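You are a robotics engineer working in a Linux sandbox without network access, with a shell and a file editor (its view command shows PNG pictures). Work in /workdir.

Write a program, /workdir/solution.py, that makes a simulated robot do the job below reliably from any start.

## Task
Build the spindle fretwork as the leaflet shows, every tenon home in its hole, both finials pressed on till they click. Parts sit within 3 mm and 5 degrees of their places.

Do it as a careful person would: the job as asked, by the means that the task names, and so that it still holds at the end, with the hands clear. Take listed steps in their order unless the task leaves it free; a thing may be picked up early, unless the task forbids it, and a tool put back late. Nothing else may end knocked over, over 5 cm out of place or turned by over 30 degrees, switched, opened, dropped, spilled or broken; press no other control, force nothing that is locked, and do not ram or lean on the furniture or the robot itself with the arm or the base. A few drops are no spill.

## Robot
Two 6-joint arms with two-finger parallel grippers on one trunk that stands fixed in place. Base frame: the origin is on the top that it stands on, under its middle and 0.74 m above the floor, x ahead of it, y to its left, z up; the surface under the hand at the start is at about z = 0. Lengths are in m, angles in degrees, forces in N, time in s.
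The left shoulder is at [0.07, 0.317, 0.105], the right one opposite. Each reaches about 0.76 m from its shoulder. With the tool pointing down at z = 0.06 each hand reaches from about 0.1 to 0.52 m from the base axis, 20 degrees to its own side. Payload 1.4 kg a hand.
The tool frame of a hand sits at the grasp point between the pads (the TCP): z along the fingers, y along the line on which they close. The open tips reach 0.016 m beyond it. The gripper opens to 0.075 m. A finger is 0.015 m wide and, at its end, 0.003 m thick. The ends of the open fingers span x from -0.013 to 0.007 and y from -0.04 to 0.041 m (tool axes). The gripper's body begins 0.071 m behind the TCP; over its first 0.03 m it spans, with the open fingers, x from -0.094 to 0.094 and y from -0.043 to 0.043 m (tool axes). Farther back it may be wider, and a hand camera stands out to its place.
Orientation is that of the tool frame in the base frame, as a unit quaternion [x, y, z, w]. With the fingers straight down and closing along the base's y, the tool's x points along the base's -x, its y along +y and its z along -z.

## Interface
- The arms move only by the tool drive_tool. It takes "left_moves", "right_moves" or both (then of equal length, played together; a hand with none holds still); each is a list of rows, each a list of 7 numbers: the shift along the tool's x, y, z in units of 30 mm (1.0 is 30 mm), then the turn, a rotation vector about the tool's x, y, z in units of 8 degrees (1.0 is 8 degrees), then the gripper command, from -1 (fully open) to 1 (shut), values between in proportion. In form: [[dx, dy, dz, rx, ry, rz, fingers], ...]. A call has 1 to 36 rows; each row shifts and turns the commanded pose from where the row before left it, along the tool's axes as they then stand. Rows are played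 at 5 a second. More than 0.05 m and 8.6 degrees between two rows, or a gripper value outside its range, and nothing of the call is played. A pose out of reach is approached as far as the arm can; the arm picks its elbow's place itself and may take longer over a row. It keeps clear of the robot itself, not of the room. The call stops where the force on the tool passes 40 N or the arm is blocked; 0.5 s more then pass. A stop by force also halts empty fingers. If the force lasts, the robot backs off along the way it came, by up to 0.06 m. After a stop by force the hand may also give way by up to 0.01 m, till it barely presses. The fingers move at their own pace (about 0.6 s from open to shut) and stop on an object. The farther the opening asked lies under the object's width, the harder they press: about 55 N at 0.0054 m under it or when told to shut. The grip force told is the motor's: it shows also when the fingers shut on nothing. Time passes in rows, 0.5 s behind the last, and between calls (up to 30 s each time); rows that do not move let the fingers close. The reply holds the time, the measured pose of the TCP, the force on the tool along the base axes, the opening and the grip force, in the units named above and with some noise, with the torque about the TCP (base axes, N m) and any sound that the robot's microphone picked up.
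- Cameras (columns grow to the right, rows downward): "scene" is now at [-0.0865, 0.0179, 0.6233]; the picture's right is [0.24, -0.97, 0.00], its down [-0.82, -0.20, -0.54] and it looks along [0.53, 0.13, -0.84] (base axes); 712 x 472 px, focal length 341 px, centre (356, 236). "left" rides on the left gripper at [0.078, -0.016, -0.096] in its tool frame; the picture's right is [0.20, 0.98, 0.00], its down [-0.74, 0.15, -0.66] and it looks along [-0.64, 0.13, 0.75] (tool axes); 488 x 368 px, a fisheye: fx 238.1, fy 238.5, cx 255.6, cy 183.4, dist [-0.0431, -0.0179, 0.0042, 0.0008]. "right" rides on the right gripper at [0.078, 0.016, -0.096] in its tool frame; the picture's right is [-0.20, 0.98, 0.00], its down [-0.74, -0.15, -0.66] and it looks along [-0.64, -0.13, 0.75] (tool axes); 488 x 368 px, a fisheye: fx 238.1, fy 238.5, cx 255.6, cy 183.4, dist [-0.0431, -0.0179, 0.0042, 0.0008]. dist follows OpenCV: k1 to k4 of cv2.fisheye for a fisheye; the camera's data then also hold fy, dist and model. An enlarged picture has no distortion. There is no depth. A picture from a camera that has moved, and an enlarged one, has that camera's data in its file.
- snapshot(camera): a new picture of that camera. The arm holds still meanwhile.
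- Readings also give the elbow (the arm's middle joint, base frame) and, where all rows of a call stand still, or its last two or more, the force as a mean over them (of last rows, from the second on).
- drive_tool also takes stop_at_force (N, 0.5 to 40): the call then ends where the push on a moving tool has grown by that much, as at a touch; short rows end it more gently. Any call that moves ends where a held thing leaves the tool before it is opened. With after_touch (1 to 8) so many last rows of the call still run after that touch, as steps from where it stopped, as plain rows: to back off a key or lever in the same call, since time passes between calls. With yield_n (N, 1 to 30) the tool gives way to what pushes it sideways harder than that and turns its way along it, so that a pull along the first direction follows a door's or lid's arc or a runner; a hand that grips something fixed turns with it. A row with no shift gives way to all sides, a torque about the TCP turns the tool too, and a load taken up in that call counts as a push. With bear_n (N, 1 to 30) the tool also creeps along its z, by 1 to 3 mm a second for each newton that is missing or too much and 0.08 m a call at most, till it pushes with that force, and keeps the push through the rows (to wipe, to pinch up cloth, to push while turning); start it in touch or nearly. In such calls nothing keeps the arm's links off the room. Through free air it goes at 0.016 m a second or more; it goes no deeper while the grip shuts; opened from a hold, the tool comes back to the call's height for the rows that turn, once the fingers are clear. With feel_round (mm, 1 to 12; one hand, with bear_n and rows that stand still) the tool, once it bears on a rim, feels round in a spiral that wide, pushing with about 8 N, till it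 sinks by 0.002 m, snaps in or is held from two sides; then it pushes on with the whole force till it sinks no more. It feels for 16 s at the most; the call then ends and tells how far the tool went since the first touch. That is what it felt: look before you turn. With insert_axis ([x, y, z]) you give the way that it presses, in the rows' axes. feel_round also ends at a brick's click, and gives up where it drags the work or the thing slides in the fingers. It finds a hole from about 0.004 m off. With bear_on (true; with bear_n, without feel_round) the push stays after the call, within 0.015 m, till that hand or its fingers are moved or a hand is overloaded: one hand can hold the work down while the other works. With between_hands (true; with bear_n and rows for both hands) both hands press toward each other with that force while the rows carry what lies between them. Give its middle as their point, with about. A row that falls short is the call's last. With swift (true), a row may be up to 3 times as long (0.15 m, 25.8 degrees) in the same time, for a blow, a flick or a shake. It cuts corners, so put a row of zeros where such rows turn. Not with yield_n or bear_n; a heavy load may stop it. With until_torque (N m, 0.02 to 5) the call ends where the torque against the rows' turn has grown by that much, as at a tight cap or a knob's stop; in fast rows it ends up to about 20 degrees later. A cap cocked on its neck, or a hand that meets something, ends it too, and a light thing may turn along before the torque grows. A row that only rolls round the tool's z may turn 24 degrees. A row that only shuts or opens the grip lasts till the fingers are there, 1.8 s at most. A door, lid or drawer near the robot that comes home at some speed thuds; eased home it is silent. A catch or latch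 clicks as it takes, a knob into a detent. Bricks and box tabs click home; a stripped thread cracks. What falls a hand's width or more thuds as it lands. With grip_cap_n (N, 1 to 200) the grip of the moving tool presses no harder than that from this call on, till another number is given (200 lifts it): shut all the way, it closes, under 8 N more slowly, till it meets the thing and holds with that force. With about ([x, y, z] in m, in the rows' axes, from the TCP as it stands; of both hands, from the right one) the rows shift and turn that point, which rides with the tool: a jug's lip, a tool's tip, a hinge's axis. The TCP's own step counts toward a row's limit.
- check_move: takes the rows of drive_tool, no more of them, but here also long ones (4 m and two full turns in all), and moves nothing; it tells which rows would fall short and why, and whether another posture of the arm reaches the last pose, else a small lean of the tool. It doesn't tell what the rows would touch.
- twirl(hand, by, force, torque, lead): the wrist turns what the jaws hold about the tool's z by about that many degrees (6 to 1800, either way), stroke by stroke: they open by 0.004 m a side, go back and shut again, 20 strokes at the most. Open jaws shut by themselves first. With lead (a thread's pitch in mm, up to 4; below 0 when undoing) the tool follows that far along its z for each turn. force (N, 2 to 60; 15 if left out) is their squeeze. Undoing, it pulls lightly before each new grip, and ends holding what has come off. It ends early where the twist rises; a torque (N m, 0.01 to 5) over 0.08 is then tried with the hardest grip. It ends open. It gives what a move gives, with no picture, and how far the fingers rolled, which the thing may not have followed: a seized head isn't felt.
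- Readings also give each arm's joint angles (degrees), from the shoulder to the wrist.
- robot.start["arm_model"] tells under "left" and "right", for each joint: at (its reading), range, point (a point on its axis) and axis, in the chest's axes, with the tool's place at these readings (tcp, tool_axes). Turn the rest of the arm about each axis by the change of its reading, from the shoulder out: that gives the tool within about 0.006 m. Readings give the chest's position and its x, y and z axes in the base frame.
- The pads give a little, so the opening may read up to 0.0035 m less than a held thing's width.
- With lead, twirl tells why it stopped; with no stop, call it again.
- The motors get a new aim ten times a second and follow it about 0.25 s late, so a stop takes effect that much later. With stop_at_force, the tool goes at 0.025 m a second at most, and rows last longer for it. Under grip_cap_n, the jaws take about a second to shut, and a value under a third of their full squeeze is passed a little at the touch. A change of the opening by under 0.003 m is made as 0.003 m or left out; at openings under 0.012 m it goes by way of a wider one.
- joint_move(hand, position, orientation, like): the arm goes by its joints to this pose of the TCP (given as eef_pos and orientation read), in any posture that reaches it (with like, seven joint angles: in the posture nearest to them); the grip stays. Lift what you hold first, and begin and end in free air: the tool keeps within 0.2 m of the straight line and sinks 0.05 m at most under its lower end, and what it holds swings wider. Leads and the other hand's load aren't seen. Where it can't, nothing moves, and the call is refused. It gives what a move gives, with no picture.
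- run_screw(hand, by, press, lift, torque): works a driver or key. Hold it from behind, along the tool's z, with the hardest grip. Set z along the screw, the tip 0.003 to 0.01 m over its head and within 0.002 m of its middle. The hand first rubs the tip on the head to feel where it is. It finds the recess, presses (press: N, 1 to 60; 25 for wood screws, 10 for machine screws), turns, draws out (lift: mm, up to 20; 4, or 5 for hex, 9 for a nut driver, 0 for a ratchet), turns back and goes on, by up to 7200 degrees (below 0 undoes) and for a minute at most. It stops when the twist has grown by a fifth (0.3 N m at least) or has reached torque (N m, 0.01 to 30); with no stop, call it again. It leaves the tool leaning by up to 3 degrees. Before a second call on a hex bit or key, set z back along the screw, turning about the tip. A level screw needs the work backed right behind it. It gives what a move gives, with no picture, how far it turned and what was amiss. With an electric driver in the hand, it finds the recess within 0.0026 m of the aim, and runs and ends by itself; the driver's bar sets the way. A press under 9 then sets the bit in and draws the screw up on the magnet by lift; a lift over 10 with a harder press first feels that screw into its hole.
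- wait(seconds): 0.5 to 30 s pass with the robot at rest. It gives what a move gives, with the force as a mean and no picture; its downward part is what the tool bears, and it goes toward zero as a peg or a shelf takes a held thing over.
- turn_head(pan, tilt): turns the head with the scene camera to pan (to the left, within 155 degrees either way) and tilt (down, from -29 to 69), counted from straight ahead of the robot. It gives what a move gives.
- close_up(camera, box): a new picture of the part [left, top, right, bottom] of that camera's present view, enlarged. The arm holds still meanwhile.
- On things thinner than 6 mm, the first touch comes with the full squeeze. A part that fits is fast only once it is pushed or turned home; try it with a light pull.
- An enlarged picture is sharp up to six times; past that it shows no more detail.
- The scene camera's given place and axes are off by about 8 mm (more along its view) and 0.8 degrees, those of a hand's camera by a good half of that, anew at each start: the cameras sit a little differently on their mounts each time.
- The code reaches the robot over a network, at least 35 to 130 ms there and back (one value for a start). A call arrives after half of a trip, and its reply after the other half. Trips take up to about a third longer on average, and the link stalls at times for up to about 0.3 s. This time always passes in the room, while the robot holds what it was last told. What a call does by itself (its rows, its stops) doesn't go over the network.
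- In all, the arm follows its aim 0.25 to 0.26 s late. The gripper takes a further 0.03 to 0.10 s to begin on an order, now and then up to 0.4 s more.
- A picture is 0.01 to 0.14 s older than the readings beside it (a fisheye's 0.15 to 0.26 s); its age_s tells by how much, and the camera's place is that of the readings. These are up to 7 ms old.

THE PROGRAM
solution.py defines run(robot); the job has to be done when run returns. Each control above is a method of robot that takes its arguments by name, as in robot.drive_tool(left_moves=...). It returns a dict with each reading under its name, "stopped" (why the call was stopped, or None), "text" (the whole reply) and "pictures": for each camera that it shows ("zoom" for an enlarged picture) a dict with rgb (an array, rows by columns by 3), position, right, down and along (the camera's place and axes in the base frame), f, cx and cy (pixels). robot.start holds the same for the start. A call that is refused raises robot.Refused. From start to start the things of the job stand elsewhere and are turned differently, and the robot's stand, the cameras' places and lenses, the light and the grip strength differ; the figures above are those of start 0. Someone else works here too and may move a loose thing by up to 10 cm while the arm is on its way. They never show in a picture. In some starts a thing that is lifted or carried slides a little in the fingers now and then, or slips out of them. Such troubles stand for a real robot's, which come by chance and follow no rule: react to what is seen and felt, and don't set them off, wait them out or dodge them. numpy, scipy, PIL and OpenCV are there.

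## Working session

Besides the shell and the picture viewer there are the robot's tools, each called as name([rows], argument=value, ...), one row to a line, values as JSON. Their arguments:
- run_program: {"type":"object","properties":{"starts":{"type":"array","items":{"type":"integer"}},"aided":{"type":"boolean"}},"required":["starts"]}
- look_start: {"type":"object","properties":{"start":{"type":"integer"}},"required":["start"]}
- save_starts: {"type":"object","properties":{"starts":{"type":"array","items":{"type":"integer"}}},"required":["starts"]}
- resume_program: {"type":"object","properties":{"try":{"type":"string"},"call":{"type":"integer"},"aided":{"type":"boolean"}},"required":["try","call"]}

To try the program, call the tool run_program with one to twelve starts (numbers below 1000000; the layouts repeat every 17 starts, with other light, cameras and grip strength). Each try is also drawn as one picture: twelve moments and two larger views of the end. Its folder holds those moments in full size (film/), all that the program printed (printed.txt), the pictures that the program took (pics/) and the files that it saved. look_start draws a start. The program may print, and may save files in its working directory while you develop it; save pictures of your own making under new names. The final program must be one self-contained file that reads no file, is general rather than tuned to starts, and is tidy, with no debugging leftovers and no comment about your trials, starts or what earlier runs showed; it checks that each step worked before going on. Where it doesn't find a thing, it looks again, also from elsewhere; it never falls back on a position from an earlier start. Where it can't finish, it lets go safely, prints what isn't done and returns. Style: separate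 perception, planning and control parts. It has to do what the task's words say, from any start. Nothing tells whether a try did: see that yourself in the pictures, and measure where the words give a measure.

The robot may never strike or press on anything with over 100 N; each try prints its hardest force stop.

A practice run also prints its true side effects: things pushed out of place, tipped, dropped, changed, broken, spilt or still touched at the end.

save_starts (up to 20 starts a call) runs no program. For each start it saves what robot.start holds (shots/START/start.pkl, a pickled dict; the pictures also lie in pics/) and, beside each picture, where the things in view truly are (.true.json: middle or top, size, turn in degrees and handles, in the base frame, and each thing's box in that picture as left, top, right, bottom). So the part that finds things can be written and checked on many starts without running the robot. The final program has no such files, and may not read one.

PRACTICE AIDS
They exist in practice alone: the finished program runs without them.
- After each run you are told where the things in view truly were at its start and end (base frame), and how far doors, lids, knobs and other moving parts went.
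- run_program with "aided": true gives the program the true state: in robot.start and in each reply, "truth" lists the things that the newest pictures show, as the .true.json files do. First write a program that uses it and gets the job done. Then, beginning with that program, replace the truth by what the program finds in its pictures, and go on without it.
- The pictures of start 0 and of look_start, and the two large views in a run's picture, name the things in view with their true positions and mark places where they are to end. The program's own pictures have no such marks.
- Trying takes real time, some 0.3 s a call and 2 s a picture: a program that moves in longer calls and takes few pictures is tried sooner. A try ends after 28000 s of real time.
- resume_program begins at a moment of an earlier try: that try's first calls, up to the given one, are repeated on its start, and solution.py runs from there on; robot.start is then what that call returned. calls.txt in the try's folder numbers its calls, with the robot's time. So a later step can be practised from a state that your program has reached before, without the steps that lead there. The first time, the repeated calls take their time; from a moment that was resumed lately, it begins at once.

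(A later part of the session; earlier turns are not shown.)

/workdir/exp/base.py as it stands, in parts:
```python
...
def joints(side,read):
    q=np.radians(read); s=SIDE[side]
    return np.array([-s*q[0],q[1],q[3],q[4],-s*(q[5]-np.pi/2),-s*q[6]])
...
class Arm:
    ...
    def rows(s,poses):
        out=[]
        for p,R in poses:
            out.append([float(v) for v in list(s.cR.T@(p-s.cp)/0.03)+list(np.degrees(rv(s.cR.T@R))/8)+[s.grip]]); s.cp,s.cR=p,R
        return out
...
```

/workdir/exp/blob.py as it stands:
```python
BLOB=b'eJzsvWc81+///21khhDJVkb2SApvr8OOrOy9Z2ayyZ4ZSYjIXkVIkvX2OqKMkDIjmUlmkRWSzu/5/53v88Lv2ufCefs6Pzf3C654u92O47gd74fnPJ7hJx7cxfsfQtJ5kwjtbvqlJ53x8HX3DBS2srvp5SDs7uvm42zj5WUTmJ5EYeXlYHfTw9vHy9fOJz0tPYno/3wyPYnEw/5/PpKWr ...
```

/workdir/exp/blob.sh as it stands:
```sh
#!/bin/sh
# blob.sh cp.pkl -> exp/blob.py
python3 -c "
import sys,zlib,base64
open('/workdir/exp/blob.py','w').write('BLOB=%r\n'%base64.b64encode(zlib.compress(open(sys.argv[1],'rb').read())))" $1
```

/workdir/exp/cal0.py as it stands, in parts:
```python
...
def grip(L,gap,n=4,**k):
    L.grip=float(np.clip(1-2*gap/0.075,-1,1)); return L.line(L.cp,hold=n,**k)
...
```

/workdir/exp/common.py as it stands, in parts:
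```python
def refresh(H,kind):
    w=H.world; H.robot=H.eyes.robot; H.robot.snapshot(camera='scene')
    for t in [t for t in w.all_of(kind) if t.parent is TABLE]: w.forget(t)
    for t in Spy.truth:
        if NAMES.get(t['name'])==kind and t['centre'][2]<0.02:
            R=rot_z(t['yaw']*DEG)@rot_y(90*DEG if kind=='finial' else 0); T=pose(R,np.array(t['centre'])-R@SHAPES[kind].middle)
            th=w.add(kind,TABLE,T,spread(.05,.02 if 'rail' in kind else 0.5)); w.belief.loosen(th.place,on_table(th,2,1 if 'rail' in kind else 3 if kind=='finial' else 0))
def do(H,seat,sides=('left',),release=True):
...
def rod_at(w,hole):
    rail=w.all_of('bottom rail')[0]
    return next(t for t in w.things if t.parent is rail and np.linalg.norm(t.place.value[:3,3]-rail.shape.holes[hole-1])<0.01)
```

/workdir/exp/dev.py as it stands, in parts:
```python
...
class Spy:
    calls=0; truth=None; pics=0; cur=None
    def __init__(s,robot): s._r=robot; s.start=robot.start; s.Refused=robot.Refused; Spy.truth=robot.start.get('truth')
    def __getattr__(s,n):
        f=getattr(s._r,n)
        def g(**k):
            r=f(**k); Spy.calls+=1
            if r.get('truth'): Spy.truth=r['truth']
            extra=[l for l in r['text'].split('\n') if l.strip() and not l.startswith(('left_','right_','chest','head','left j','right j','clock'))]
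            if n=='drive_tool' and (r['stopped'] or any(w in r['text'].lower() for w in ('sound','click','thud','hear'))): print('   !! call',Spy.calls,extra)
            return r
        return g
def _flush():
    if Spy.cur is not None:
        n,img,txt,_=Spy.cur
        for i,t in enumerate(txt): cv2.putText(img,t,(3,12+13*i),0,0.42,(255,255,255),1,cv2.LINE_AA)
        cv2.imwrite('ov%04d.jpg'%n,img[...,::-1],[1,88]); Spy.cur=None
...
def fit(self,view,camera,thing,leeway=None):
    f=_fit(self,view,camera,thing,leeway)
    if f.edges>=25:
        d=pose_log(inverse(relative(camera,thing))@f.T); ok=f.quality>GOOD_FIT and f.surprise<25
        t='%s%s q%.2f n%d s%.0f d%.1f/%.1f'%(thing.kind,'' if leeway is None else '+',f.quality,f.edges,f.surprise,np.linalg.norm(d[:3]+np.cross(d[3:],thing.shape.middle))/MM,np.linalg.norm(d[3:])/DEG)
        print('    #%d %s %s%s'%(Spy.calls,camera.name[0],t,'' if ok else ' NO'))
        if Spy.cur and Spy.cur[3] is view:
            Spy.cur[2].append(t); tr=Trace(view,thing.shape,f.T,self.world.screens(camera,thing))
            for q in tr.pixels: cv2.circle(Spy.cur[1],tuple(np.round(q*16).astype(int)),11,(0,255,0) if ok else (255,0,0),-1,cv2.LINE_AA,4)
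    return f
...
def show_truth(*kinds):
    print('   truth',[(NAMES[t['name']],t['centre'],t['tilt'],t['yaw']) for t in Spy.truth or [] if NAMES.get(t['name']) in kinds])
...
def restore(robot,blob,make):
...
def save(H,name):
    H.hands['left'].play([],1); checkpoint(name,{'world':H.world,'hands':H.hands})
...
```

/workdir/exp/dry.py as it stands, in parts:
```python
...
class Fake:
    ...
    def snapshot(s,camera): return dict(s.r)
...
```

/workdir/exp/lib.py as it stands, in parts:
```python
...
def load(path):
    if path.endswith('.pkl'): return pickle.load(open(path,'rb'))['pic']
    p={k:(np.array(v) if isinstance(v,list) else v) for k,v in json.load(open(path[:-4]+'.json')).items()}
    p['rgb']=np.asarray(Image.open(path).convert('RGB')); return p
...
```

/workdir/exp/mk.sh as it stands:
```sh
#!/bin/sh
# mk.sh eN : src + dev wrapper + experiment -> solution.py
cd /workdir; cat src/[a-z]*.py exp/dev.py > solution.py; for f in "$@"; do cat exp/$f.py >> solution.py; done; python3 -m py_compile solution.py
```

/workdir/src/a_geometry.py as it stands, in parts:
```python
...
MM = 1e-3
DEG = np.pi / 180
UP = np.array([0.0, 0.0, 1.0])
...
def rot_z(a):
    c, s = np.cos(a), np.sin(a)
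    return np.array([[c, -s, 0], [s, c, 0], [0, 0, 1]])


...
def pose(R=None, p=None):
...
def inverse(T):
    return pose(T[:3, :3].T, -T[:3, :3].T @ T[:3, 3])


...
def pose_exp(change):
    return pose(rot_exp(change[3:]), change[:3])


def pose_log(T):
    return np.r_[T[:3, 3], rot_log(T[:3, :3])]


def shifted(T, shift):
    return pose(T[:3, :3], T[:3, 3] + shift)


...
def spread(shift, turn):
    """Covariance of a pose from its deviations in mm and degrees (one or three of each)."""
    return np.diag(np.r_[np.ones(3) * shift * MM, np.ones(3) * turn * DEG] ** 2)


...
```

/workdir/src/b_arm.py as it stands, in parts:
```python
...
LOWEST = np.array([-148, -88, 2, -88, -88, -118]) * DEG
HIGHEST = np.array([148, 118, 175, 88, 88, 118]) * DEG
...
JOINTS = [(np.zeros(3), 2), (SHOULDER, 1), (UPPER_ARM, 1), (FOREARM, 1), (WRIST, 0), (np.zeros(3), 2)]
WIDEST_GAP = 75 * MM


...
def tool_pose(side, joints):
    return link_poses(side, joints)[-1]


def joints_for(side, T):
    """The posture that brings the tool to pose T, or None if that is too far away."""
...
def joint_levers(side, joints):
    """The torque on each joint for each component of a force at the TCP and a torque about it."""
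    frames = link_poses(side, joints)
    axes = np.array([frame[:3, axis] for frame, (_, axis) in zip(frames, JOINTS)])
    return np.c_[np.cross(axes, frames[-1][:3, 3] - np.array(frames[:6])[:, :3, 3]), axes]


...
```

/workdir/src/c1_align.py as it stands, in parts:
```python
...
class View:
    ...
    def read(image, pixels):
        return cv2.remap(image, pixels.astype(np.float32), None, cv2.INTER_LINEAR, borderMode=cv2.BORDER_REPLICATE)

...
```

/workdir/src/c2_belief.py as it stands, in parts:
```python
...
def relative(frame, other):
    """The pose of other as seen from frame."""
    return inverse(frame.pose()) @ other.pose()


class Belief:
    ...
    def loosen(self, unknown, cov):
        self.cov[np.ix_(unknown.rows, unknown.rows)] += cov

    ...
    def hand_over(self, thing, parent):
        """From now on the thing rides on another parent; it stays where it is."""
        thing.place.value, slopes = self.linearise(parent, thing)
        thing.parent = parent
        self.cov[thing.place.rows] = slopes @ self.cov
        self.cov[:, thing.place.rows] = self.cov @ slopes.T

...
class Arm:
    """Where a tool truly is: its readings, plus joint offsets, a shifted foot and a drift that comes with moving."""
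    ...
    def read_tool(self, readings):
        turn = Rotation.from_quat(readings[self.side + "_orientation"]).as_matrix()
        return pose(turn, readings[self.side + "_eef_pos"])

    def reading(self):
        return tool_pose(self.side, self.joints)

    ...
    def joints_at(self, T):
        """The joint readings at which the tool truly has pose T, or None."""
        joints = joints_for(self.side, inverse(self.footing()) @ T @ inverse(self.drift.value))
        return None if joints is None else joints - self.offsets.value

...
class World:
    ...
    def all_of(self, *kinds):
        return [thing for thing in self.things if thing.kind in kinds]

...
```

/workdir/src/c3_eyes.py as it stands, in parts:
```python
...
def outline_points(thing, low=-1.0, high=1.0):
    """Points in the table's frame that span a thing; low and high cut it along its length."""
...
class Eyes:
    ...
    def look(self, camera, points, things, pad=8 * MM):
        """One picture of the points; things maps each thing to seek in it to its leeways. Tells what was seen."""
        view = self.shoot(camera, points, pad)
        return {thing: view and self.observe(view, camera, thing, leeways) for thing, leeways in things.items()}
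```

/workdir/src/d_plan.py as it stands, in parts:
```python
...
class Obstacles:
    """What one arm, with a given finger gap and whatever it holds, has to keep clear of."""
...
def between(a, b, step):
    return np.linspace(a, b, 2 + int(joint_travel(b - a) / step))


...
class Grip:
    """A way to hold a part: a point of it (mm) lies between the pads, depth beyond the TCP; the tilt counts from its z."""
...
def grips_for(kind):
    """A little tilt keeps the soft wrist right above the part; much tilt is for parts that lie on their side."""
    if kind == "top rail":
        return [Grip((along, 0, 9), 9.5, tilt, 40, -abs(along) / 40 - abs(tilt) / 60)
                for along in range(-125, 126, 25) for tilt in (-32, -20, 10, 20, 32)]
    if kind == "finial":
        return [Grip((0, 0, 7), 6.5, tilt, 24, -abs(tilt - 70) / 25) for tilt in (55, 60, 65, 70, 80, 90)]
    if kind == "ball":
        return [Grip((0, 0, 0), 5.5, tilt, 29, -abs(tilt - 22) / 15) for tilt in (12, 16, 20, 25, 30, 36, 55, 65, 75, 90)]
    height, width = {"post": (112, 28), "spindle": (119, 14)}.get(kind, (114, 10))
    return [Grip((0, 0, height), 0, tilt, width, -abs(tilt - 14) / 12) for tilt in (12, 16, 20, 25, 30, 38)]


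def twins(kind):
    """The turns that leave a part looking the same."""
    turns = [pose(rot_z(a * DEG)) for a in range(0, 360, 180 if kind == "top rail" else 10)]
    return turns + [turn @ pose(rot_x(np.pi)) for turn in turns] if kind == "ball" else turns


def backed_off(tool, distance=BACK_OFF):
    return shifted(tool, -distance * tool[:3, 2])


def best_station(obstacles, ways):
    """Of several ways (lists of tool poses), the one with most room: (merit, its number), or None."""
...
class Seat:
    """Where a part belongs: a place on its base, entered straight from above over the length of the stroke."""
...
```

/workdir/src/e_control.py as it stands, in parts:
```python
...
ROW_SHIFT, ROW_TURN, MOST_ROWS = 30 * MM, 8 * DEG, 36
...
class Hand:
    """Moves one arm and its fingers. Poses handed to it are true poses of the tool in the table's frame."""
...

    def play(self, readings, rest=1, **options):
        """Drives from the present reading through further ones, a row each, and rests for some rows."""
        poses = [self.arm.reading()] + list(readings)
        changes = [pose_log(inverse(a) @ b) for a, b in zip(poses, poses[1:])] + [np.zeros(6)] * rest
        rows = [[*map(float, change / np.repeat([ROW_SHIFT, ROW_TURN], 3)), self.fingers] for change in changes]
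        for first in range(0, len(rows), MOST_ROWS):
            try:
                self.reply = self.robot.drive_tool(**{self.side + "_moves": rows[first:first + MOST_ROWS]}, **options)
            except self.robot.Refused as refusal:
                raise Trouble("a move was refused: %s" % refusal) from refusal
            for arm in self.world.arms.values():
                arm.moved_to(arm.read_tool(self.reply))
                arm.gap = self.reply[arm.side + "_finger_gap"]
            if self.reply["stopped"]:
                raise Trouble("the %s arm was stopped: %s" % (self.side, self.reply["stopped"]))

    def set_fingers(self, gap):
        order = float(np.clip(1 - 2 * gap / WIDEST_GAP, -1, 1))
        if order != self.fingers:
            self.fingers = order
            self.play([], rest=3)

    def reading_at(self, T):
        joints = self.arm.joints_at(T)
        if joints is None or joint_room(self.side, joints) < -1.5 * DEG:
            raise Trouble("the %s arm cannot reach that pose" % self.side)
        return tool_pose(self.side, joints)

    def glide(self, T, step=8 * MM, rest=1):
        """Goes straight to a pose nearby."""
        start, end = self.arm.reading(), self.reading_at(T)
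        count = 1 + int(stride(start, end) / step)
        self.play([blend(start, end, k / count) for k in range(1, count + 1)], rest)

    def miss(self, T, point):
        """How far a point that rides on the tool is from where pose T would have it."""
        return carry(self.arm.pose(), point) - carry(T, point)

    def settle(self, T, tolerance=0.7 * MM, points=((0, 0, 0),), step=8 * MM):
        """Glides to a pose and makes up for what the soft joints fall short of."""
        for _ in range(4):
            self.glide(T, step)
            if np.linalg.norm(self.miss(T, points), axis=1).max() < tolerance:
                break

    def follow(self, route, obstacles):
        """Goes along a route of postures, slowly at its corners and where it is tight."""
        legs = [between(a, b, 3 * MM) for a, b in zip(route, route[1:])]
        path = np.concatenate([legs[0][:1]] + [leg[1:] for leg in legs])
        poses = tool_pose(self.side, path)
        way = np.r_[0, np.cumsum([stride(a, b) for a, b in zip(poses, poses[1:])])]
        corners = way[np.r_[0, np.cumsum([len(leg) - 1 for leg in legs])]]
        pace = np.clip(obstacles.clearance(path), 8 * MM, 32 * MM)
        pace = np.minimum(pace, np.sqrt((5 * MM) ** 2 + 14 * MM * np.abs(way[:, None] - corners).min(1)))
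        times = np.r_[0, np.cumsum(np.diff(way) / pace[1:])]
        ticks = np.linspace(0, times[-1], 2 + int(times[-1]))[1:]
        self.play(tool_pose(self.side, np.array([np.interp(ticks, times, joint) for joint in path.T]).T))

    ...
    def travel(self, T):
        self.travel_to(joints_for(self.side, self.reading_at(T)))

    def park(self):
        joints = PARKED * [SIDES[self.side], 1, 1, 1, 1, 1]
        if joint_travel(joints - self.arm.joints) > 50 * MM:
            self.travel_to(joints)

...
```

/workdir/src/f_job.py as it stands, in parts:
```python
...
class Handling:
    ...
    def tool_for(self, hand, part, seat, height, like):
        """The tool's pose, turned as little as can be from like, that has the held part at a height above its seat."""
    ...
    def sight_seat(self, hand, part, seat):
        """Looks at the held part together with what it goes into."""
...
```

View /workdir/pics/l.png

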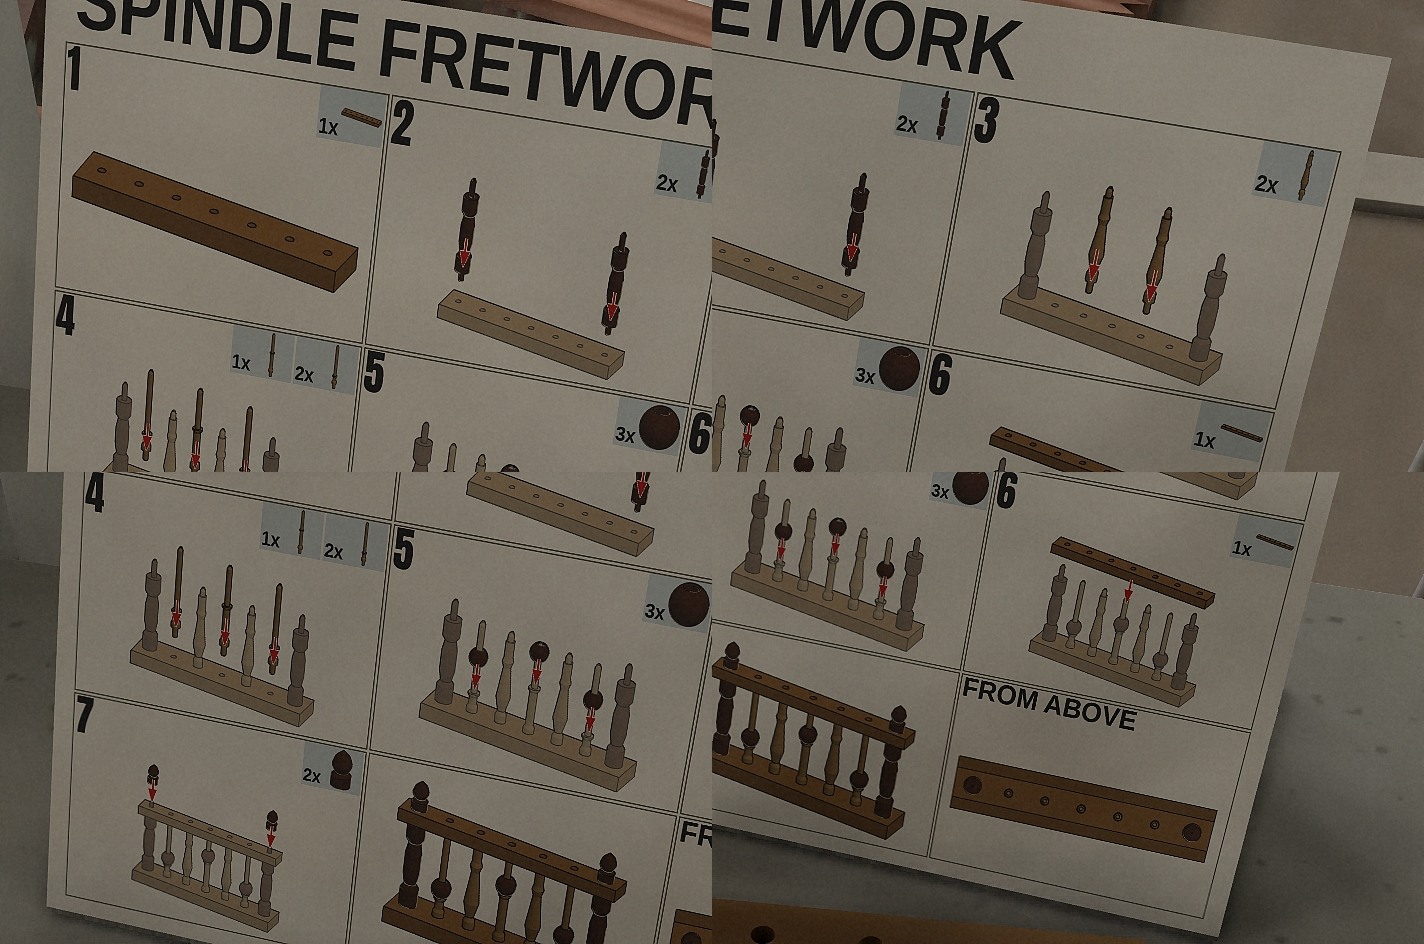

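```bash
cd /workdir; exp/blob.sh runs/012_start0/cp_hover_223.pkl; cat > exp/e15.py <<'E'
def run(robot):
    robot=Spy(robot); H=restore(robot,BLOB,Handling); Spy.calls=223; w=H.world; t0=time.process_time()
    try:
        L=H.hands['left']; rail=w.all_of('bottom rail')[0]; rod=rod_at(w,4); c=72
        seat=Seat('ball','ball',rod,pose(p=(c+13)*MM*UP),143-c); part=[t for t in w.things if t.parent is L.arm][0]; like=L.arm.pose(); pt=part.place.value[:3,3]
        yaw=0
        aim=lambda h:H.tool_for(L,part,seat,(h-c-13)*MM,pose(rot_z(yaw*DEG))@like)
        h=154
        for k in range(70):
            if h<146: yaw+=2.5 if yaw<60 else 0
            L.glide(aim(h),3*MM,2); m=L.miss(aim(h),pt)/MM; F=L.reply['left_mean force']; tr=''
            if k%3==2 and h<146:
                robot.snapshot(camera='left'); tr=[(t['tilt'],t['yaw']) for t in Spy.truth if t['name'] in('high collar dowel','drilled ball') and t['centre'][2]>.05]
            print('h %.0f y %.0f F %.1f'%(h+m[2],yaw,F[2]),tr)
            if F[2]>30 or h<99: break
            h=h+m[2]-2
        L.set_fingers(.044); L.play([],3); robot.snapshot(camera='left'); show_truth('ball','high dowel')
    except Trouble as t: print('TROUBLE',t)
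E
exp/mk.sh blob common e15
```

```text
(no output)
```

resume_program(try="012_start0", call=223, aided=true)

```text
start 0: the program ran to its end; ended at 363 s after 42 calls; force stops 0; side effects: none; picture: runs/016_start0/film.png
truly, at the start (base frame, m): wide bottom rail middle [0.311, 0.213, 0.012], turned -89.0 degrees; dark end post middle [0.305, 0.436, 0.097], turned -91.0 degrees; low collar dowel middle [0.186, -0.058, 0.088], turned -87.0 degrees; turned spindle middle [0.437, 0.434, 0.088], turned -91.0 degrees; high collar dowel middle [0.318, -0.051, 0.088], turned -87.0 degrees; turned spindle middle [0.252, -0.055, 0.088], turned -87.0 degrees; low collar dowel middle [0.24, 0.437, 0.088], turned -91.0 degrees; dark end post middle [0.371, 0.435, 0.097], turned -91.0 degrees; drilled ball middle [0.473, 0.51, 0.013], turned 109.0 degrees; drilled ball middle [0.324, -0.166, 0.013], turned 67.0 degrees; drilled ball middle [0.162, 0.085, 0.013], turned 66.0 degrees; narrow top rail middle [0.465, 0.184, 0.009], turned -84.0 degrees; acorn finial middle [0.207, 0.026, 0.012], turned 179.0 degrees; acorn finial middle [0.397, 0.111, 0.012], turned 74.0 degrees; red twenty amp breaker middle [0.38, -0.275, 0.033], turned -90.0 degrees; yellow twenty five amp breaker middle [0.38, -0.33, 0.033], turned -90.0 degrees
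truly, at the end (base frame, m): wide bottom rail middle [0.311, 0.213, 0.012], turned -89.0 degrees; dark end post middle [0.313, 0.063, 0.095], turned -159.0 degrees; low collar dowel middle [0.312, 0.113, 0.086], turned -49.0 degrees; turned spindle middle [0.31, 0.263, 0.086], turned -115.0 degrees; high collar dowel middle [0.311, 0.213, 0.086], turned -51.0 degrees; turned spindle middle [0.311, 0.163, 0.086], turned -66.0 degrees; low collar dowel middle [0.309, 0.313, 0.086], turned -129.0 degrees; dark end post middle [0.309, 0.362, 0.095], turned -100.0 degrees; drilled ball middle [0.311, 0.213, 0.124], turned 139.0 degrees; drilled ball middle [0.324, -0.166, 0.013], turned 67.0 degrees; drilled ball middle [0.162, 0.085, 0.013], turned 66.0 degrees; narrow top rail middle [0.465, 0.184, 0.009], turned -84.0 degrees; acorn finial middle [0.207, 0.026, 0.012], turned 179.0 degrees; acorn finial middle [0.397, 0.111, 0.012], turned 74.0 degrees; drilled offcut middle [0.338, 0.435, 0.013], turned -91.0 degrees; drilled offcut middle [0.285, -0.053, 0.013], turned -87.0 degrees
h 154 y 0 F 1.3 
h 153 y 0 F 1.6 
h 150 y 0 F 1.3 
h 149 y 0 F 4.9 
h 149 y 0 F 6.5 
h 148 y 0 F 8.4 
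h 148 y 0 F 11.8 
h 147 y 2 F 11.7 
h 145 y 5 F 13.6 [(0, -55.0), (1, 83.0)]
h 143 y 8 F 13.6 
h 141 y 10 F 13.4 
h 139 y 12 F 13.1 [(0, -55.0), (1, 91.0)]
h 137 y 15 F 12.2 
h 135 y 18 F 13.6 
h 132 y 20 F 12.6 [(0, -54.0), (1, 99.0)]
h 131 y 22 F 12.1 
h 128 y 25 F 13.4 
h 126 y 28 F 13.5 [(0, -53.0), (1, 106.0)]
h 124 y 30 F 13.9 
h 121 y 32 F 13.1 
h 120 y 35 F 12.6 [(0, -53.0), (1, 114.0)]
h 118 y 38 F 13.2 
h 115 y 40 F 12.8 
h 113 y 42 F 11.6 [(0, -52.0), (1, 121.0)]
h 111 y 45 F 13.7 
h 109 y 48 F 11.8 
h 107 y 50 F 12.8 [(1, -51.0), (2, 129.0)]
h 105 y 52 F 13.6 
h 103 y 55 F 11.2 
h 100 y 58 F 12.3 [(0, -51.0), (2, 136.0)]
h 98 y 60 F 12.8 
   truth [('high dowel', [0.311, 0.213, 0.086], 0, -51.0), ('ball', [0.311, 0.213, 0.124], 2, 139.0), ('ball', [0.324, -0.166, 0.013], 0, 67.0), ('ball', [0.162, 0.085, 0.013], 0, 66.0)]
```

```bash
cd /workdir
python3 - <<'E'
s=open('src/b_arm.py').read()
s=s.replace("WIDEST_GAP = 75 * MM\n","STIFFNESS = np.array([80, 80, 80, 5, 5, 5])\nWIDEST_GAP = 75 * MM\n")
open('src/b_arm.py','w').write(s)
s=open('src/e_control.py').read()
s=s.replace('''    def play(self, readings, rest=1, **options):
        """Drives from the present reading through further ones, a row each, and rests for some rows."""
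        poses = [self.arm.reading()] + list(readings)
''','''    def play(self, readings, rest=1, start=None, **options):
        """Drives from the present reading through further ones, a row each, and rests for some rows."""
        poses = [self.arm.reading() if start is None else start] + list(readings)
''')
s=s.replace('''    def follow(self''','''    def load(self):
        """The force and the torque on the tool, as the motors tell them."""
        return np.r_[self.reply.get(self.side + "_mean force", self.reply[self.side + "_ft_force"]),
                     self.reply[self.side + "_wrist_torque"]]

    def bear(self, T, point, more):
        """Goes to a pose nearby and bears down at a point of the tool by so many newtons more than before.

        The soft joints are aimed as far beyond the pose as that load will bend them back."""
        levers, force = joint_levers(self.side, self.arm.joints), more * UP
        aim = self.arm.joints - levers @ self.load() / STIFFNESS
        change = joints_for(self.side, self.reading_at(T)) - self.arm.joints
        change -= levers @ np.r_[force, np.cross(T[:3, :3] @ point, force)] / STIFFNESS
        poses = tool_pose(self.side, between(aim, np.clip(aim + change, LOWEST - 2 * DEG, HIGHEST + 2 * DEG), 5 * MM))
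        self.play(poses[1:], 2, poses[0])

    def follow(self''')
open('src/e_control.py','w').write(s)
s=open('src/d_plan.py').read()
s=s.replace("-abs(tilt - 70) / 25) for tilt in (55, 60, 65, 70, 80, 90)]","-abs(abs(tilt) - 70) / 25)\n                for tilt in (-90, -80, -70, -62, 55, 60, 65, 70, 80, 90)]")
open('src/d_plan.py','w').write(s)
s=open('exp/dev.py').read()
s=s.replace("            if r.get('truth')","""            if n=='drive_tool' and 'left_moves' in k:
                if Spy.cmd is None: Spy.cmd=Arm.read_tool(type('A',(),{'side':'left'}),s._r.start)
                for row in k['left_moves']: Spy.cmd=Spy.cmd@pose_exp(np.array(row[:6])*np.repeat([ROW_SHIFT,ROW_TURN],3))
                Spy.log.append((Spy.calls,Spy.cmd,{a:b for a,b in r.items() if a.startswith('left')}))
            if r.get('truth')""").replace("calls=0; truth=None;","calls=0; cmd=None; log=[]; quiet=False; truth=None;")
s=s.replace("        print('    #%d %s %s%s'","        if not (ok and Spy.quiet): print('    #%d %s %s%s'")
open('exp/dev.py','w').write(s)
E
exp/blob.sh runs/010_start0/cp_top_337.pkl; sed -n 337p runs/010_start0/calls.txt
cat > exp/e17.py <<'E'
def run(robot):
    robot=Spy(robot); H=restore(robot,BLOB,Handling); Spy.calls=337; w=H.world; Spy.quiet=False
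    try:
        L=H.hands['left']; rail=w.all_of('bottom rail')[0]; L.park(); refresh(H,'finial')
        for hole in (1,7):
            seat=Seat('finial %d'%hole,'finial',rod_at(w,hole),pose(p=.148*UP),12,7); seat.stages=(.009,.007)
            part,plan=do(H,seat,release=False)
            for h in (.006,.005,.004,.003,.002,.001,0):
                aim=H.tool_for(L,part,seat,h,plan.leave); L.glide(aim,2*MM,2); print('  h',h,L.miss(aim,part.place.value[:3,3])/MM,L.load())
            H.sight_seat(L,part,seat); print('  at',pose_log(relative(seat,part))[:3]/MM); show_truth('finial')
            L.set_fingers(plan.grip.opening); w.belief.hand_over(part,seat.base); w.belief.loosen(part.place,spread((.3,.3,2),2))
            L.glide(backed_off(L.arm.pose())); H.eyes.look(L.camera,outline_points(part),{part:[]},20*MM); print('  free',pose_log(relative(seat,part))[:3]/MM); show_truth('finial')
            save(H,'fin%d'%hole)
    except Trouble as t: print('TROUBLE',t)
    _flush()
E
exp/mk.sh blob common e17
```

```text
337 454.7 s drive_tool
```

resume_program(try="010_start0", call=337, aided=true)

```text
start 0: the program crashed; ended at 512 s after 37 calls; force stops 0; side effects: none; picture: runs/017_start0/film.png
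truly, at the start (base frame, m): wide bottom rail middle [0.311, 0.213, 0.012], turned -89.0 degrees; dark end post middle [0.305, 0.436, 0.097], turned -91.0 degrees; low collar dowel middle [0.186, -0.058, 0.088], turned -87.0 degrees; turned spindle middle [0.437, 0.434, 0.088], turned -91.0 degrees; high collar dowel middle [0.318, -0.051, 0.088], turned -87.0 degrees; turned spindle middle [0.252, -0.055, 0.088], turned -87.0 degrees; low collar dowel middle [0.24, 0.437, 0.088], turned -91.0 degrees; dark end post middle [0.371, 0.435, 0.097], turned -91.0 degrees; drilled ball middle [0.473, 0.51, 0.013], turned 109.0 degrees; drilled ball middle [0.324, -0.166, 0.013], turned 67.0 degrees; drilled ball middle [0.162, 0.085, 0.013], turned 66.0 degrees; narrow top rail middle [0.465, 0.184, 0.009], turned -84.0 degrees; acorn finial middle [0.207, 0.026, 0.012], turned 179.0 degrees; acorn finial middle [0.397, 0.111, 0.012], turned 74.0 degrees; red twenty amp breaker middle [0.38, -0.275, 0.033], turned -90.0 degrees; yellow twenty five amp breaker middle [0.38, -0.33, 0.033], turned -90.0 degrees
truly, at the end (base frame, m): wide bottom rail middle [0.311, 0.213, 0.012], turned -89.0 degrees; dark end post middle [0.313, 0.063, 0.095], turned -159.0 degrees; low collar dowel middle [0.312, 0.113, 0.086], turned -48.0 degrees; turned spindle middle [0.31, 0.263, 0.086], turned -115.0 degrees; high collar dowel middle [0.311, 0.213, 0.086], turned -53.0 degrees; turned spindle middle [0.311, 0.163, 0.086], turned -66.0 degrees; low collar dowel middle [0.309, 0.313, 0.086], turned -134.0 degrees; dark end post middle [0.309, 0.363, 0.095], turned -100.0 degrees; drilled ball middle [0.31, 0.313, 0.128], turned 157.0 degrees; drilled ball middle [0.312,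 0.113, 0.131], turned 65.0 degrees; drilled ball middle [0.311, 0.212, 0.131], turned 128.0 degrees; narrow top rail middle [0.311, 0.213, 0.163], turned -89.0 degrees; acorn finial middle [0.207, 0.026, 0.012], turned 179.0 degrees; acorn finial middle [0.309, 0.363, 0.194], turned -158.0 degrees; drilled offcut middle [0.338, 0.435, 0.013], turned -91.0 degrees; subpanel enclosure middle [0.295, -0.54, 0.033], turned -90.0 degrees
 #353 l low dowel q0.32 n39 s0 d0.1/0.1 NO
    #353 l top rail q0.99 n50 s9 d1.5/0.3
  miss [[-4.06 -0.03  2.51]] sd [0.48 0.2  0.19]
    #355 l finial q0.82 n89 s1 d0.4/0.1
    #355 l post q0.94 n73 s6 d1.1/0.2
    #355 l low dowel q0.31 n42 s0 d0.0/0.0 NO
    #355 l top rail q0.99 n50 s4 d0.8/0.1
  miss [[-0.33  1.    0.97]] sd [0.43 0.18 0.18]
    #359 l finial q0.71 n89 s0 d0.3/0.1
    #359 l post q0.92 n74 s4 d0.9/0.2
    #359 l low dowel q0.35 n43 s0 d0.1/0.1 NO
    #359 l top rail q0.99 n50 s1 d0.4/0.1
  miss [[ 0.12 -0.06 -0.45]] sd [0.43 0.16 0.17]
  down 0.009 [[-0.16  0.12  1.15]] [0.8, -0.1, 0.7]
  down 0.007 [[ 0.37 -0.19 -0.66]] [0.1, 0.1, 0.7]
    #362 l finial q0.79 n46 s0 d0.1/0.1
    #362 l post q0.92 n74 s13 d1.8/0.2
    #362 l low dowel q0.45 n56 s0 d0.2/0.1 NO
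  seated [0.08 0.11 4.71]
   truth [('bottom rail', [0.311, 0.213, 0.012], 0, -89.0), ('finial', [0.207, 0.026, 0.012], 90, 179.0), ('finial', [0.31, 0.363, 0.197], 1, -151.0)]
  h 0.006 [-0.87  0.32  0.26] [ 0.   -0.49 -1.63  0.03 -0.02  0.01]
  h 0.005 [ 0.18  0.07 -0.48] [-0.46 -0.33 -0.68 -0.04  0.    0.01]
  h 0.004 [-0.27 -0.13  0.95] [ 0.26 -0.18  1.16  0.01  0.03 -0.02]
  h 0.003 [ 0.53 -0.23  0.9 ] [ 0.04  0.    1.33  0.    0.03 -0.01]
  h 0.002 [ 0.64 -0.1   0.99] [-0.12 -0.12  1.05  0.    0.02  0.03]
  h 0.001 [1.02 0.42 2.05] [ 0.2  -0.12  2.21 -0.01  0.06  0.09]
  h 0 [ 2.05 -0.11  2.52] [-0.27  0.42  3.6   0.05  0.01 -0.02]
    #370 l finial q0.89 n32 s0 d0.1/0.1
    #370 l post q0.74 n97 s20 d2.1/0.5
    #370 l low dowel q0.49 n56 s1 d0.3/0.1 NO
  at [-0.35  2.11  4.1 ]
   truth [('finial', [0.207, 0.026, 0.012], 90, 179.0), ('finial', [0.311, 0.363, 0.197], 1, -151.0)]
    #373 l finial q0.82 n112 s3 d2.7/1.2
  free [-0.26  1.72  2.13]
   truth [('finial', [0.207, 0.026, 0.012], 90, 179.0), ('finial', [0.309, 0.363, 0.194], 0, -158.0)]
CHECKPOINT fin1 374
Traceback (most recent call last):
  File "solution.py", line 1511, in run
    part,plan=do(H,seat,release=False)
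              ~~^^^^^^^^^^^^^^^^^^^^^^
  File "solution.py", line 1494, in do
    plan,part=max([p for p in plans if p[0]],key=lambda p:p[0].merit); L=H.hands[plan.arm.side]
              ~~~^^^^^^^^^^^^^^^^^^^^^^^^^^^^^^^^^^^^^^^^^^^^^^^^^^^^
ValueError: max() iterable argument is empty
```

```bash
cd /workdir; cut -c1-200 runs/017_start0/printed.txt | head -90
```

```text
PART finial 1 finial tilt 70 [-6.11  0.    9.22] call 340
    #343 l finial q0.77 n252 s4 d4.0/0.6
    #345 l finial q0.83 n280 s9 d1.0/0.9
    #351 l finial q0.83 n212 s0 d0.5/1.0
  gap 0.0225 inhand [-0.09  0.05  0.16]
    #353 l finial q0.80 n91 s1 d0.4/0.3
    #353 l post q0.93 n71 s6 d2.5/0.4
    #353 l low dowel q0.32 n39 s0 d0.1/0.1 NO
    #353 l top rail q0.99 n50 s9 d1.5/0.3
  miss [[-4.06 -0.03  2.51]] sd [0.48 0.2  0.19]
    #355 l finial q0.82 n89 s1 d0.4/0.1
    #355 l post q0.94 n73 s6 d1.1/0.2
    #355 l low dowel q0.31 n42 s0 d0.0/0.0 NO
    #355 l top rail q0.99 n50 s4 d0.8/0.1
  miss [[-0.33  1.    0.97]] sd [0.43 0.18 0.18]
    #359 l finial q0.71 n89 s0 d0.3/0.1
    #359 l post q0.92 n74 s4 d0.9/0.2
    #359 l low dowel q0.35 n43 s0 d0.1/0.1 NO
    #359 l top rail q0.99 n50 s1 d0.4/0.1
  miss [[ 0.12 -0.06 -0.45]] sd [0.43 0.16 0.17]
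  down 0.009 [[-0.16  0.12  1.15]] [0.8, -0.1, 0.7]
  down 0.007 [[ 0.37 -0.19 -0.66]] [0.1, 0.1, 0.7]
    #362 l finial q0.79 n46 s0 d0.1/0.1
    #362 l post q0.92 n74 s13 d1.8/0.2
    #362 l low dowel q0.45 n56 s0 d0.2/0.1 NO
  seated [0.08 0.11 4.71]
   truth [('bottom rail', [0.311, 0.213, 0.012], 0, -89.0), ('finial', [0.207, 0.026, 0.012], 90, 179.0), ('finial', [0.31, 0.363, 0.197], 1, -151.0)]
  h 0.006 [-0.87  0.32  0.26] [ 0.   -0.49 -1.63  0.03 -0.02  0.01]
  h 0.005 [ 0.18  0.07 -0.48] [-0.46 -0.33 -0.68 -0.04  0.    0.01]
  h 0.004 [-0.27 -0.13  0.95] [ 0.26 -0.18  1.16  0.01  0.03 -0.02]
  h 0.003 [ 0.53 -0.23  0.9 ] [ 0.04  0.    1.33  0.    0.03 -0.01]
  h 0.002 [ 0.64 -0.1   0.99] [-0.12 -0.12  1.05  0.    0.02  0.03]
  h 0.001 [1.02 0.42 2.05] [ 0.2  -0.12  2.21 -0.01  0.06  0.09]
  h 0 [ 2.05 -0.11  2.52] [-0.27  0.42  3.6   0.05  0.01 -0.02]
    #370 l finial q0.89 n32 s0 d0.1/0.1
    #370 l post q0.74 n97 s20 d2.1/0.5
    #370 l low dowel q0.49 n56 s1 d0.3/0.1 NO
  at [-0.35  2.11  4.1 ]
   truth [('finial', [0.207, 0.026, 0.012], 90, 179.0), ('finial', [0.311, 0.363, 0.197], 1, -151.0)]
    #373 l finial q0.82 n112 s3 d2.7/1.2
  free [-0.26  1.72  2.13]
   truth [('finial', [0.207, 0.026, 0.012], 90, 179.0), ('finial', [0.309, 0.363, 0.194], 0, -158.0)]
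CHECKPOINT fin1 374
Traceback (most recent call last):
  File "solution.py", line 1511, in run
    part,plan=do(H,seat,release=False)
              ~~^^^^^^^^^^^^^^^^^^^^^^
  File "solution.py", line 1494, in do
    plan,part=max([p for p in plans if p[0]],key=lambda p:p[0].merit); L=H.hands[plan.arm.side]
              ~~~^^^^^^^^^^^^^^^^^^^^^^^^^^^^^^^^^^^^^^^^^^^^^^^^^^^^
ValueError: max() iterable argument is empty
```

```bash
cd /workdir
exp/blob.sh runs/017_start0/cp_fin1_374.pkl; sed -n 374p runs/017_start0/calls.txt
cat > exp/e18.py <<'E'
def run(robot):
    robot=Spy(robot); H=restore(robot,BLOB,Handling); Spy.calls=374; w=H.world
    try:
        L=H.hands['left']; rail=w.all_of('bottom rail')[0]; post=rod_at(w,1); part=[t for t in w.things if t.parent is post][0]
        seat=Seat('finial','finial',post,pose(p=.148*UP),12); best=[]
        for tilt in (8,12,16,20,25,30):
            g=Grip((0,0,20),0,tilt,24,0); tools=[part.pose()@t@g.tool for t in twins('finial')]
            b=best_station(Obstacles(w,L.arm,g.opening,ignore=[]),[[t,backed_off(t,.02),backed_off(t,.03)] for t in tools])
            if b: print(tilt,b[0],L.arm.joints_at(tools[b[1]])/DEG); best.append((tilt,g,tools[b[1]]))
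        tilt,g,tool=best[0]; held=inverse(part.pose())@tool
        L.set_fingers(g.opening); L.travel(backed_off(tool,.03)); H.eyes.look(L.camera,outline_points(part),{part:[spread(1,1)],part.parent:[],w.all_of('top rail')[0]:[]},20*MM)
        L.settle(part.pose()@held,0.7*MM,step=4*MM); L.set_fingers(0); print('gap',L.arm.gap,L.load())
        T=L.arm.pose(); pt=np.zeros(3)
        for k in range(14):
            L.bear(shifted(T,UP*(L.arm.pose()[2,3]-T[2,3])),pt,3.0); print(k,L.miss(T,pt)/MM,pose_log(inverse(T)@L.arm.pose())[3:]/DEG,L.load(),L.arm.joints[3]/DEG)
            if 'click' in L.reply['text'].lower(): print(L.reply['text']); break
            if L.load()[2]>33: break
        robot.snapshot(camera='left'); show_truth('finial')
        L.bear(L.arm.pose(),pt,-L.load()[2]); print(L.miss(T,pt)/MM,L.load())
        L.set_fingers(g.opening); L.glide(backed_off(L.arm.pose(),.03)); robot.snapshot(camera='left'); show_truth('finial'); print(L.reply.keys())
    except Trouble as t: print('TROUBLE',t)
    _flush(); pickle.dump(Spy.log,open('log.pkl','wb'))
E
exp/mk.sh blob common e18
```

```text
374 511.9 s drive_tool
```

resume_program(try="017_start0", call=374, aided=true)

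```text
start 0: the program ran to its end; ended at 529 s after 11 calls; force stops 1, the hardest at 43 N; side effects: fret rail is still touched; fret finial1 is still touched; picture: runs/018_start0/film.png
truly, at the start (base frame, m): wide bottom rail middle [0.311, 0.213, 0.012], turned -89.0 degrees; dark end post middle [0.305, 0.436, 0.097], turned -91.0 degrees; low collar dowel middle [0.186, -0.058, 0.088], turned -87.0 degrees; turned spindle middle [0.437, 0.434, 0.088], turned -91.0 degrees; high collar dowel middle [0.318, -0.051, 0.088], turned -87.0 degrees; turned spindle middle [0.252, -0.055, 0.088], turned -87.0 degrees; low collar dowel middle [0.24, 0.437, 0.088], turned -91.0 degrees; dark end post middle [0.371, 0.435, 0.097], turned -91.0 degrees; drilled ball middle [0.473, 0.51, 0.013], turned 109.0 degrees; drilled ball middle [0.324, -0.166, 0.013], turned 67.0 degrees; drilled ball middle [0.162, 0.085, 0.013], turned 66.0 degrees; narrow top rail middle [0.465, 0.184, 0.009], turned -84.0 degrees; acorn finial middle [0.207, 0.026, 0.012], turned 179.0 degrees; acorn finial middle [0.397, 0.111, 0.012], turned 74.0 degrees; red twenty amp breaker middle [0.38, -0.275, 0.033], turned -90.0 degrees; yellow twenty five amp breaker middle [0.38, -0.33, 0.033], turned -90.0 degrees
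truly, at the end (base frame, m): wide bottom rail middle [0.311, 0.213, 0.012], turned -89.0 degrees; dark end post middle [0.313, 0.063, 0.095], turned -159.0 degrees; low collar dowel middle [0.312, 0.113, 0.086], turned -48.0 degrees; turned spindle middle [0.31, 0.263, 0.086], turned -115.0 degrees; high collar dowel middle [0.311, 0.213, 0.086], turned -53.0 degrees; turned spindle middle [0.311, 0.163, 0.086], turned -66.0 degrees; low collar dowel middle [0.309, 0.313, 0.086], turned -134.0 degrees; dark end post middle [0.309, 0.363, 0.095], turned -101.0 degrees; drilled ball middle [0.31, 0.313, 0.128], turned 157.0 degrees; drilled ball middle [0.312, 0.113, 0.131], turned 65.0 degrees; drilled ball middle [0.311, 0.212, 0.131], turned 128.0 degrees; narrow top rail middle [0.311, 0.213, 0.163], turned -89.0 degrees; acorn finial middle [0.207, 0.026, 0.012], turned 179.0 degrees; acorn finial middle [0.31, 0.363, 0.193], turned -160.0 degrees; drilled offcut middle [0.338, 0.435, 0.013], turned -91.0 degrees; fretwork leaflet middle [0.635, 0.182, 0.133], turned -94.0 degrees
12 -3.3188511263379192 [13.89 -2.35 91.38 79.22 -1.23 -5.29]
16 -2.3740055774535938 [13.54 -5.99 95.06 75.22 -1.84 -5.48]
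20 -1.9946556654554886 [ 12.63  -9.24  98.36  72.03  -5.94 -15.64]
25 -1.708823747582298 [ 11.47 -13.57 102.83  67.22  -7.92 -16.1 ]
30 -1.4666905035004851 [ 12.07 -18.68 108.1   61.06  -4.34  -5.95]
    #376 l finial q0.79 n182 s13 d3.7/1.4
    #376 l top rail q0.92 n86 s9 d1.4/0.5
gap 0.0223 [-0.33 -0.28  0.03 -0.01 -0.03  0.04]
0 [-0.1  -0.09 -1.13] [ 0.06  0.25 -0.  ] [ 0.54 -0.31 11.6   0.   -0.01  0.02] 80.44120510879728
   !! call 382 ['heard: snap']
1 [-0.49 -0.19 -2.93] [ 0.06  0.25 -0.  ] [ 0.21 -0.61 18.88 -0.03 -0.07  0.02] 80.0259229940443
2 [ 0.23  0.11 -5.89] [-0.05  0.82  0.04] [-0.48 -0.18 21.98  0.02 -0.09 -0.01] 79.90793685569801
3 [-0.67 -0.1  -8.34] [-0.08  0.35  0.02] [ 0.07 -0.08 29.2   0.02 -0.1   0.03] 78.87929659877898
   !! call 385 ['stops so far: 1, the hardest at 43 N', 'stopped in row 4 (left hand): the force on the tool passed its limit at 43 N (the readings are from after the stop); the commanded pose is now the measured one']
TROUBLE the left arm was stopped: stopped in row 4 (left hand): the force on the tool passed its limit at 43 N (the readings are from after the stop); the commanded pose is now the measured one
```

```bash
cd /workdir; cut -c1-200 runs/018_start0/printed.txt | head -70
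```

```text
12 -3.3188511263379192 [13.89 -2.35 91.38 79.22 -1.23 -5.29]
16 -2.3740055774535938 [13.54 -5.99 95.06 75.22 -1.84 -5.48]
20 -1.9946556654554886 [ 12.63  -9.24  98.36  72.03  -5.94 -15.64]
25 -1.708823747582298 [ 11.47 -13.57 102.83  67.22  -7.92 -16.1 ]
30 -1.4666905035004851 [ 12.07 -18.68 108.1   61.06  -4.34  -5.95]
    #376 l finial q0.79 n182 s13 d3.7/1.4
    #376 l top rail q0.92 n86 s9 d1.4/0.5
gap 0.0223 [-0.33 -0.28  0.03 -0.01 -0.03  0.04]
0 [-0.1  -0.09 -1.13] [ 0.06  0.25 -0.  ] [ 0.54 -0.31 11.6   0.   -0.01  0.02] 80.44120510879728
   !! call 382 ['heard: snap']
1 [-0.49 -0.19 -2.93] [ 0.06  0.25 -0.  ] [ 0.21 -0.61 18.88 -0.03 -0.07  0.02] 80.0259229940443
2 [ 0.23  0.11 -5.89] [-0.05  0.82  0.04] [-0.48 -0.18 21.98  0.02 -0.09 -0.01] 79.90793685569801
3 [-0.67 -0.1  -8.34] [-0.08  0.35  0.02] [ 0.07 -0.08 29.2   0.02 -0.1   0.03] 78.87929659877898
   !! call 385 ['stops so far: 1, the hardest at 43 N', 'stopped in row 4 (left hand): the force on the tool passed its limit at 43 N (the readings are from after the stop); the commanded pose is now 
TROUBLE the left arm was stopped: stopped in row 4 (left hand): the force on the tool passed its limit at 43 N (the readings are from after the stop); the commanded pose is now the measured one
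```

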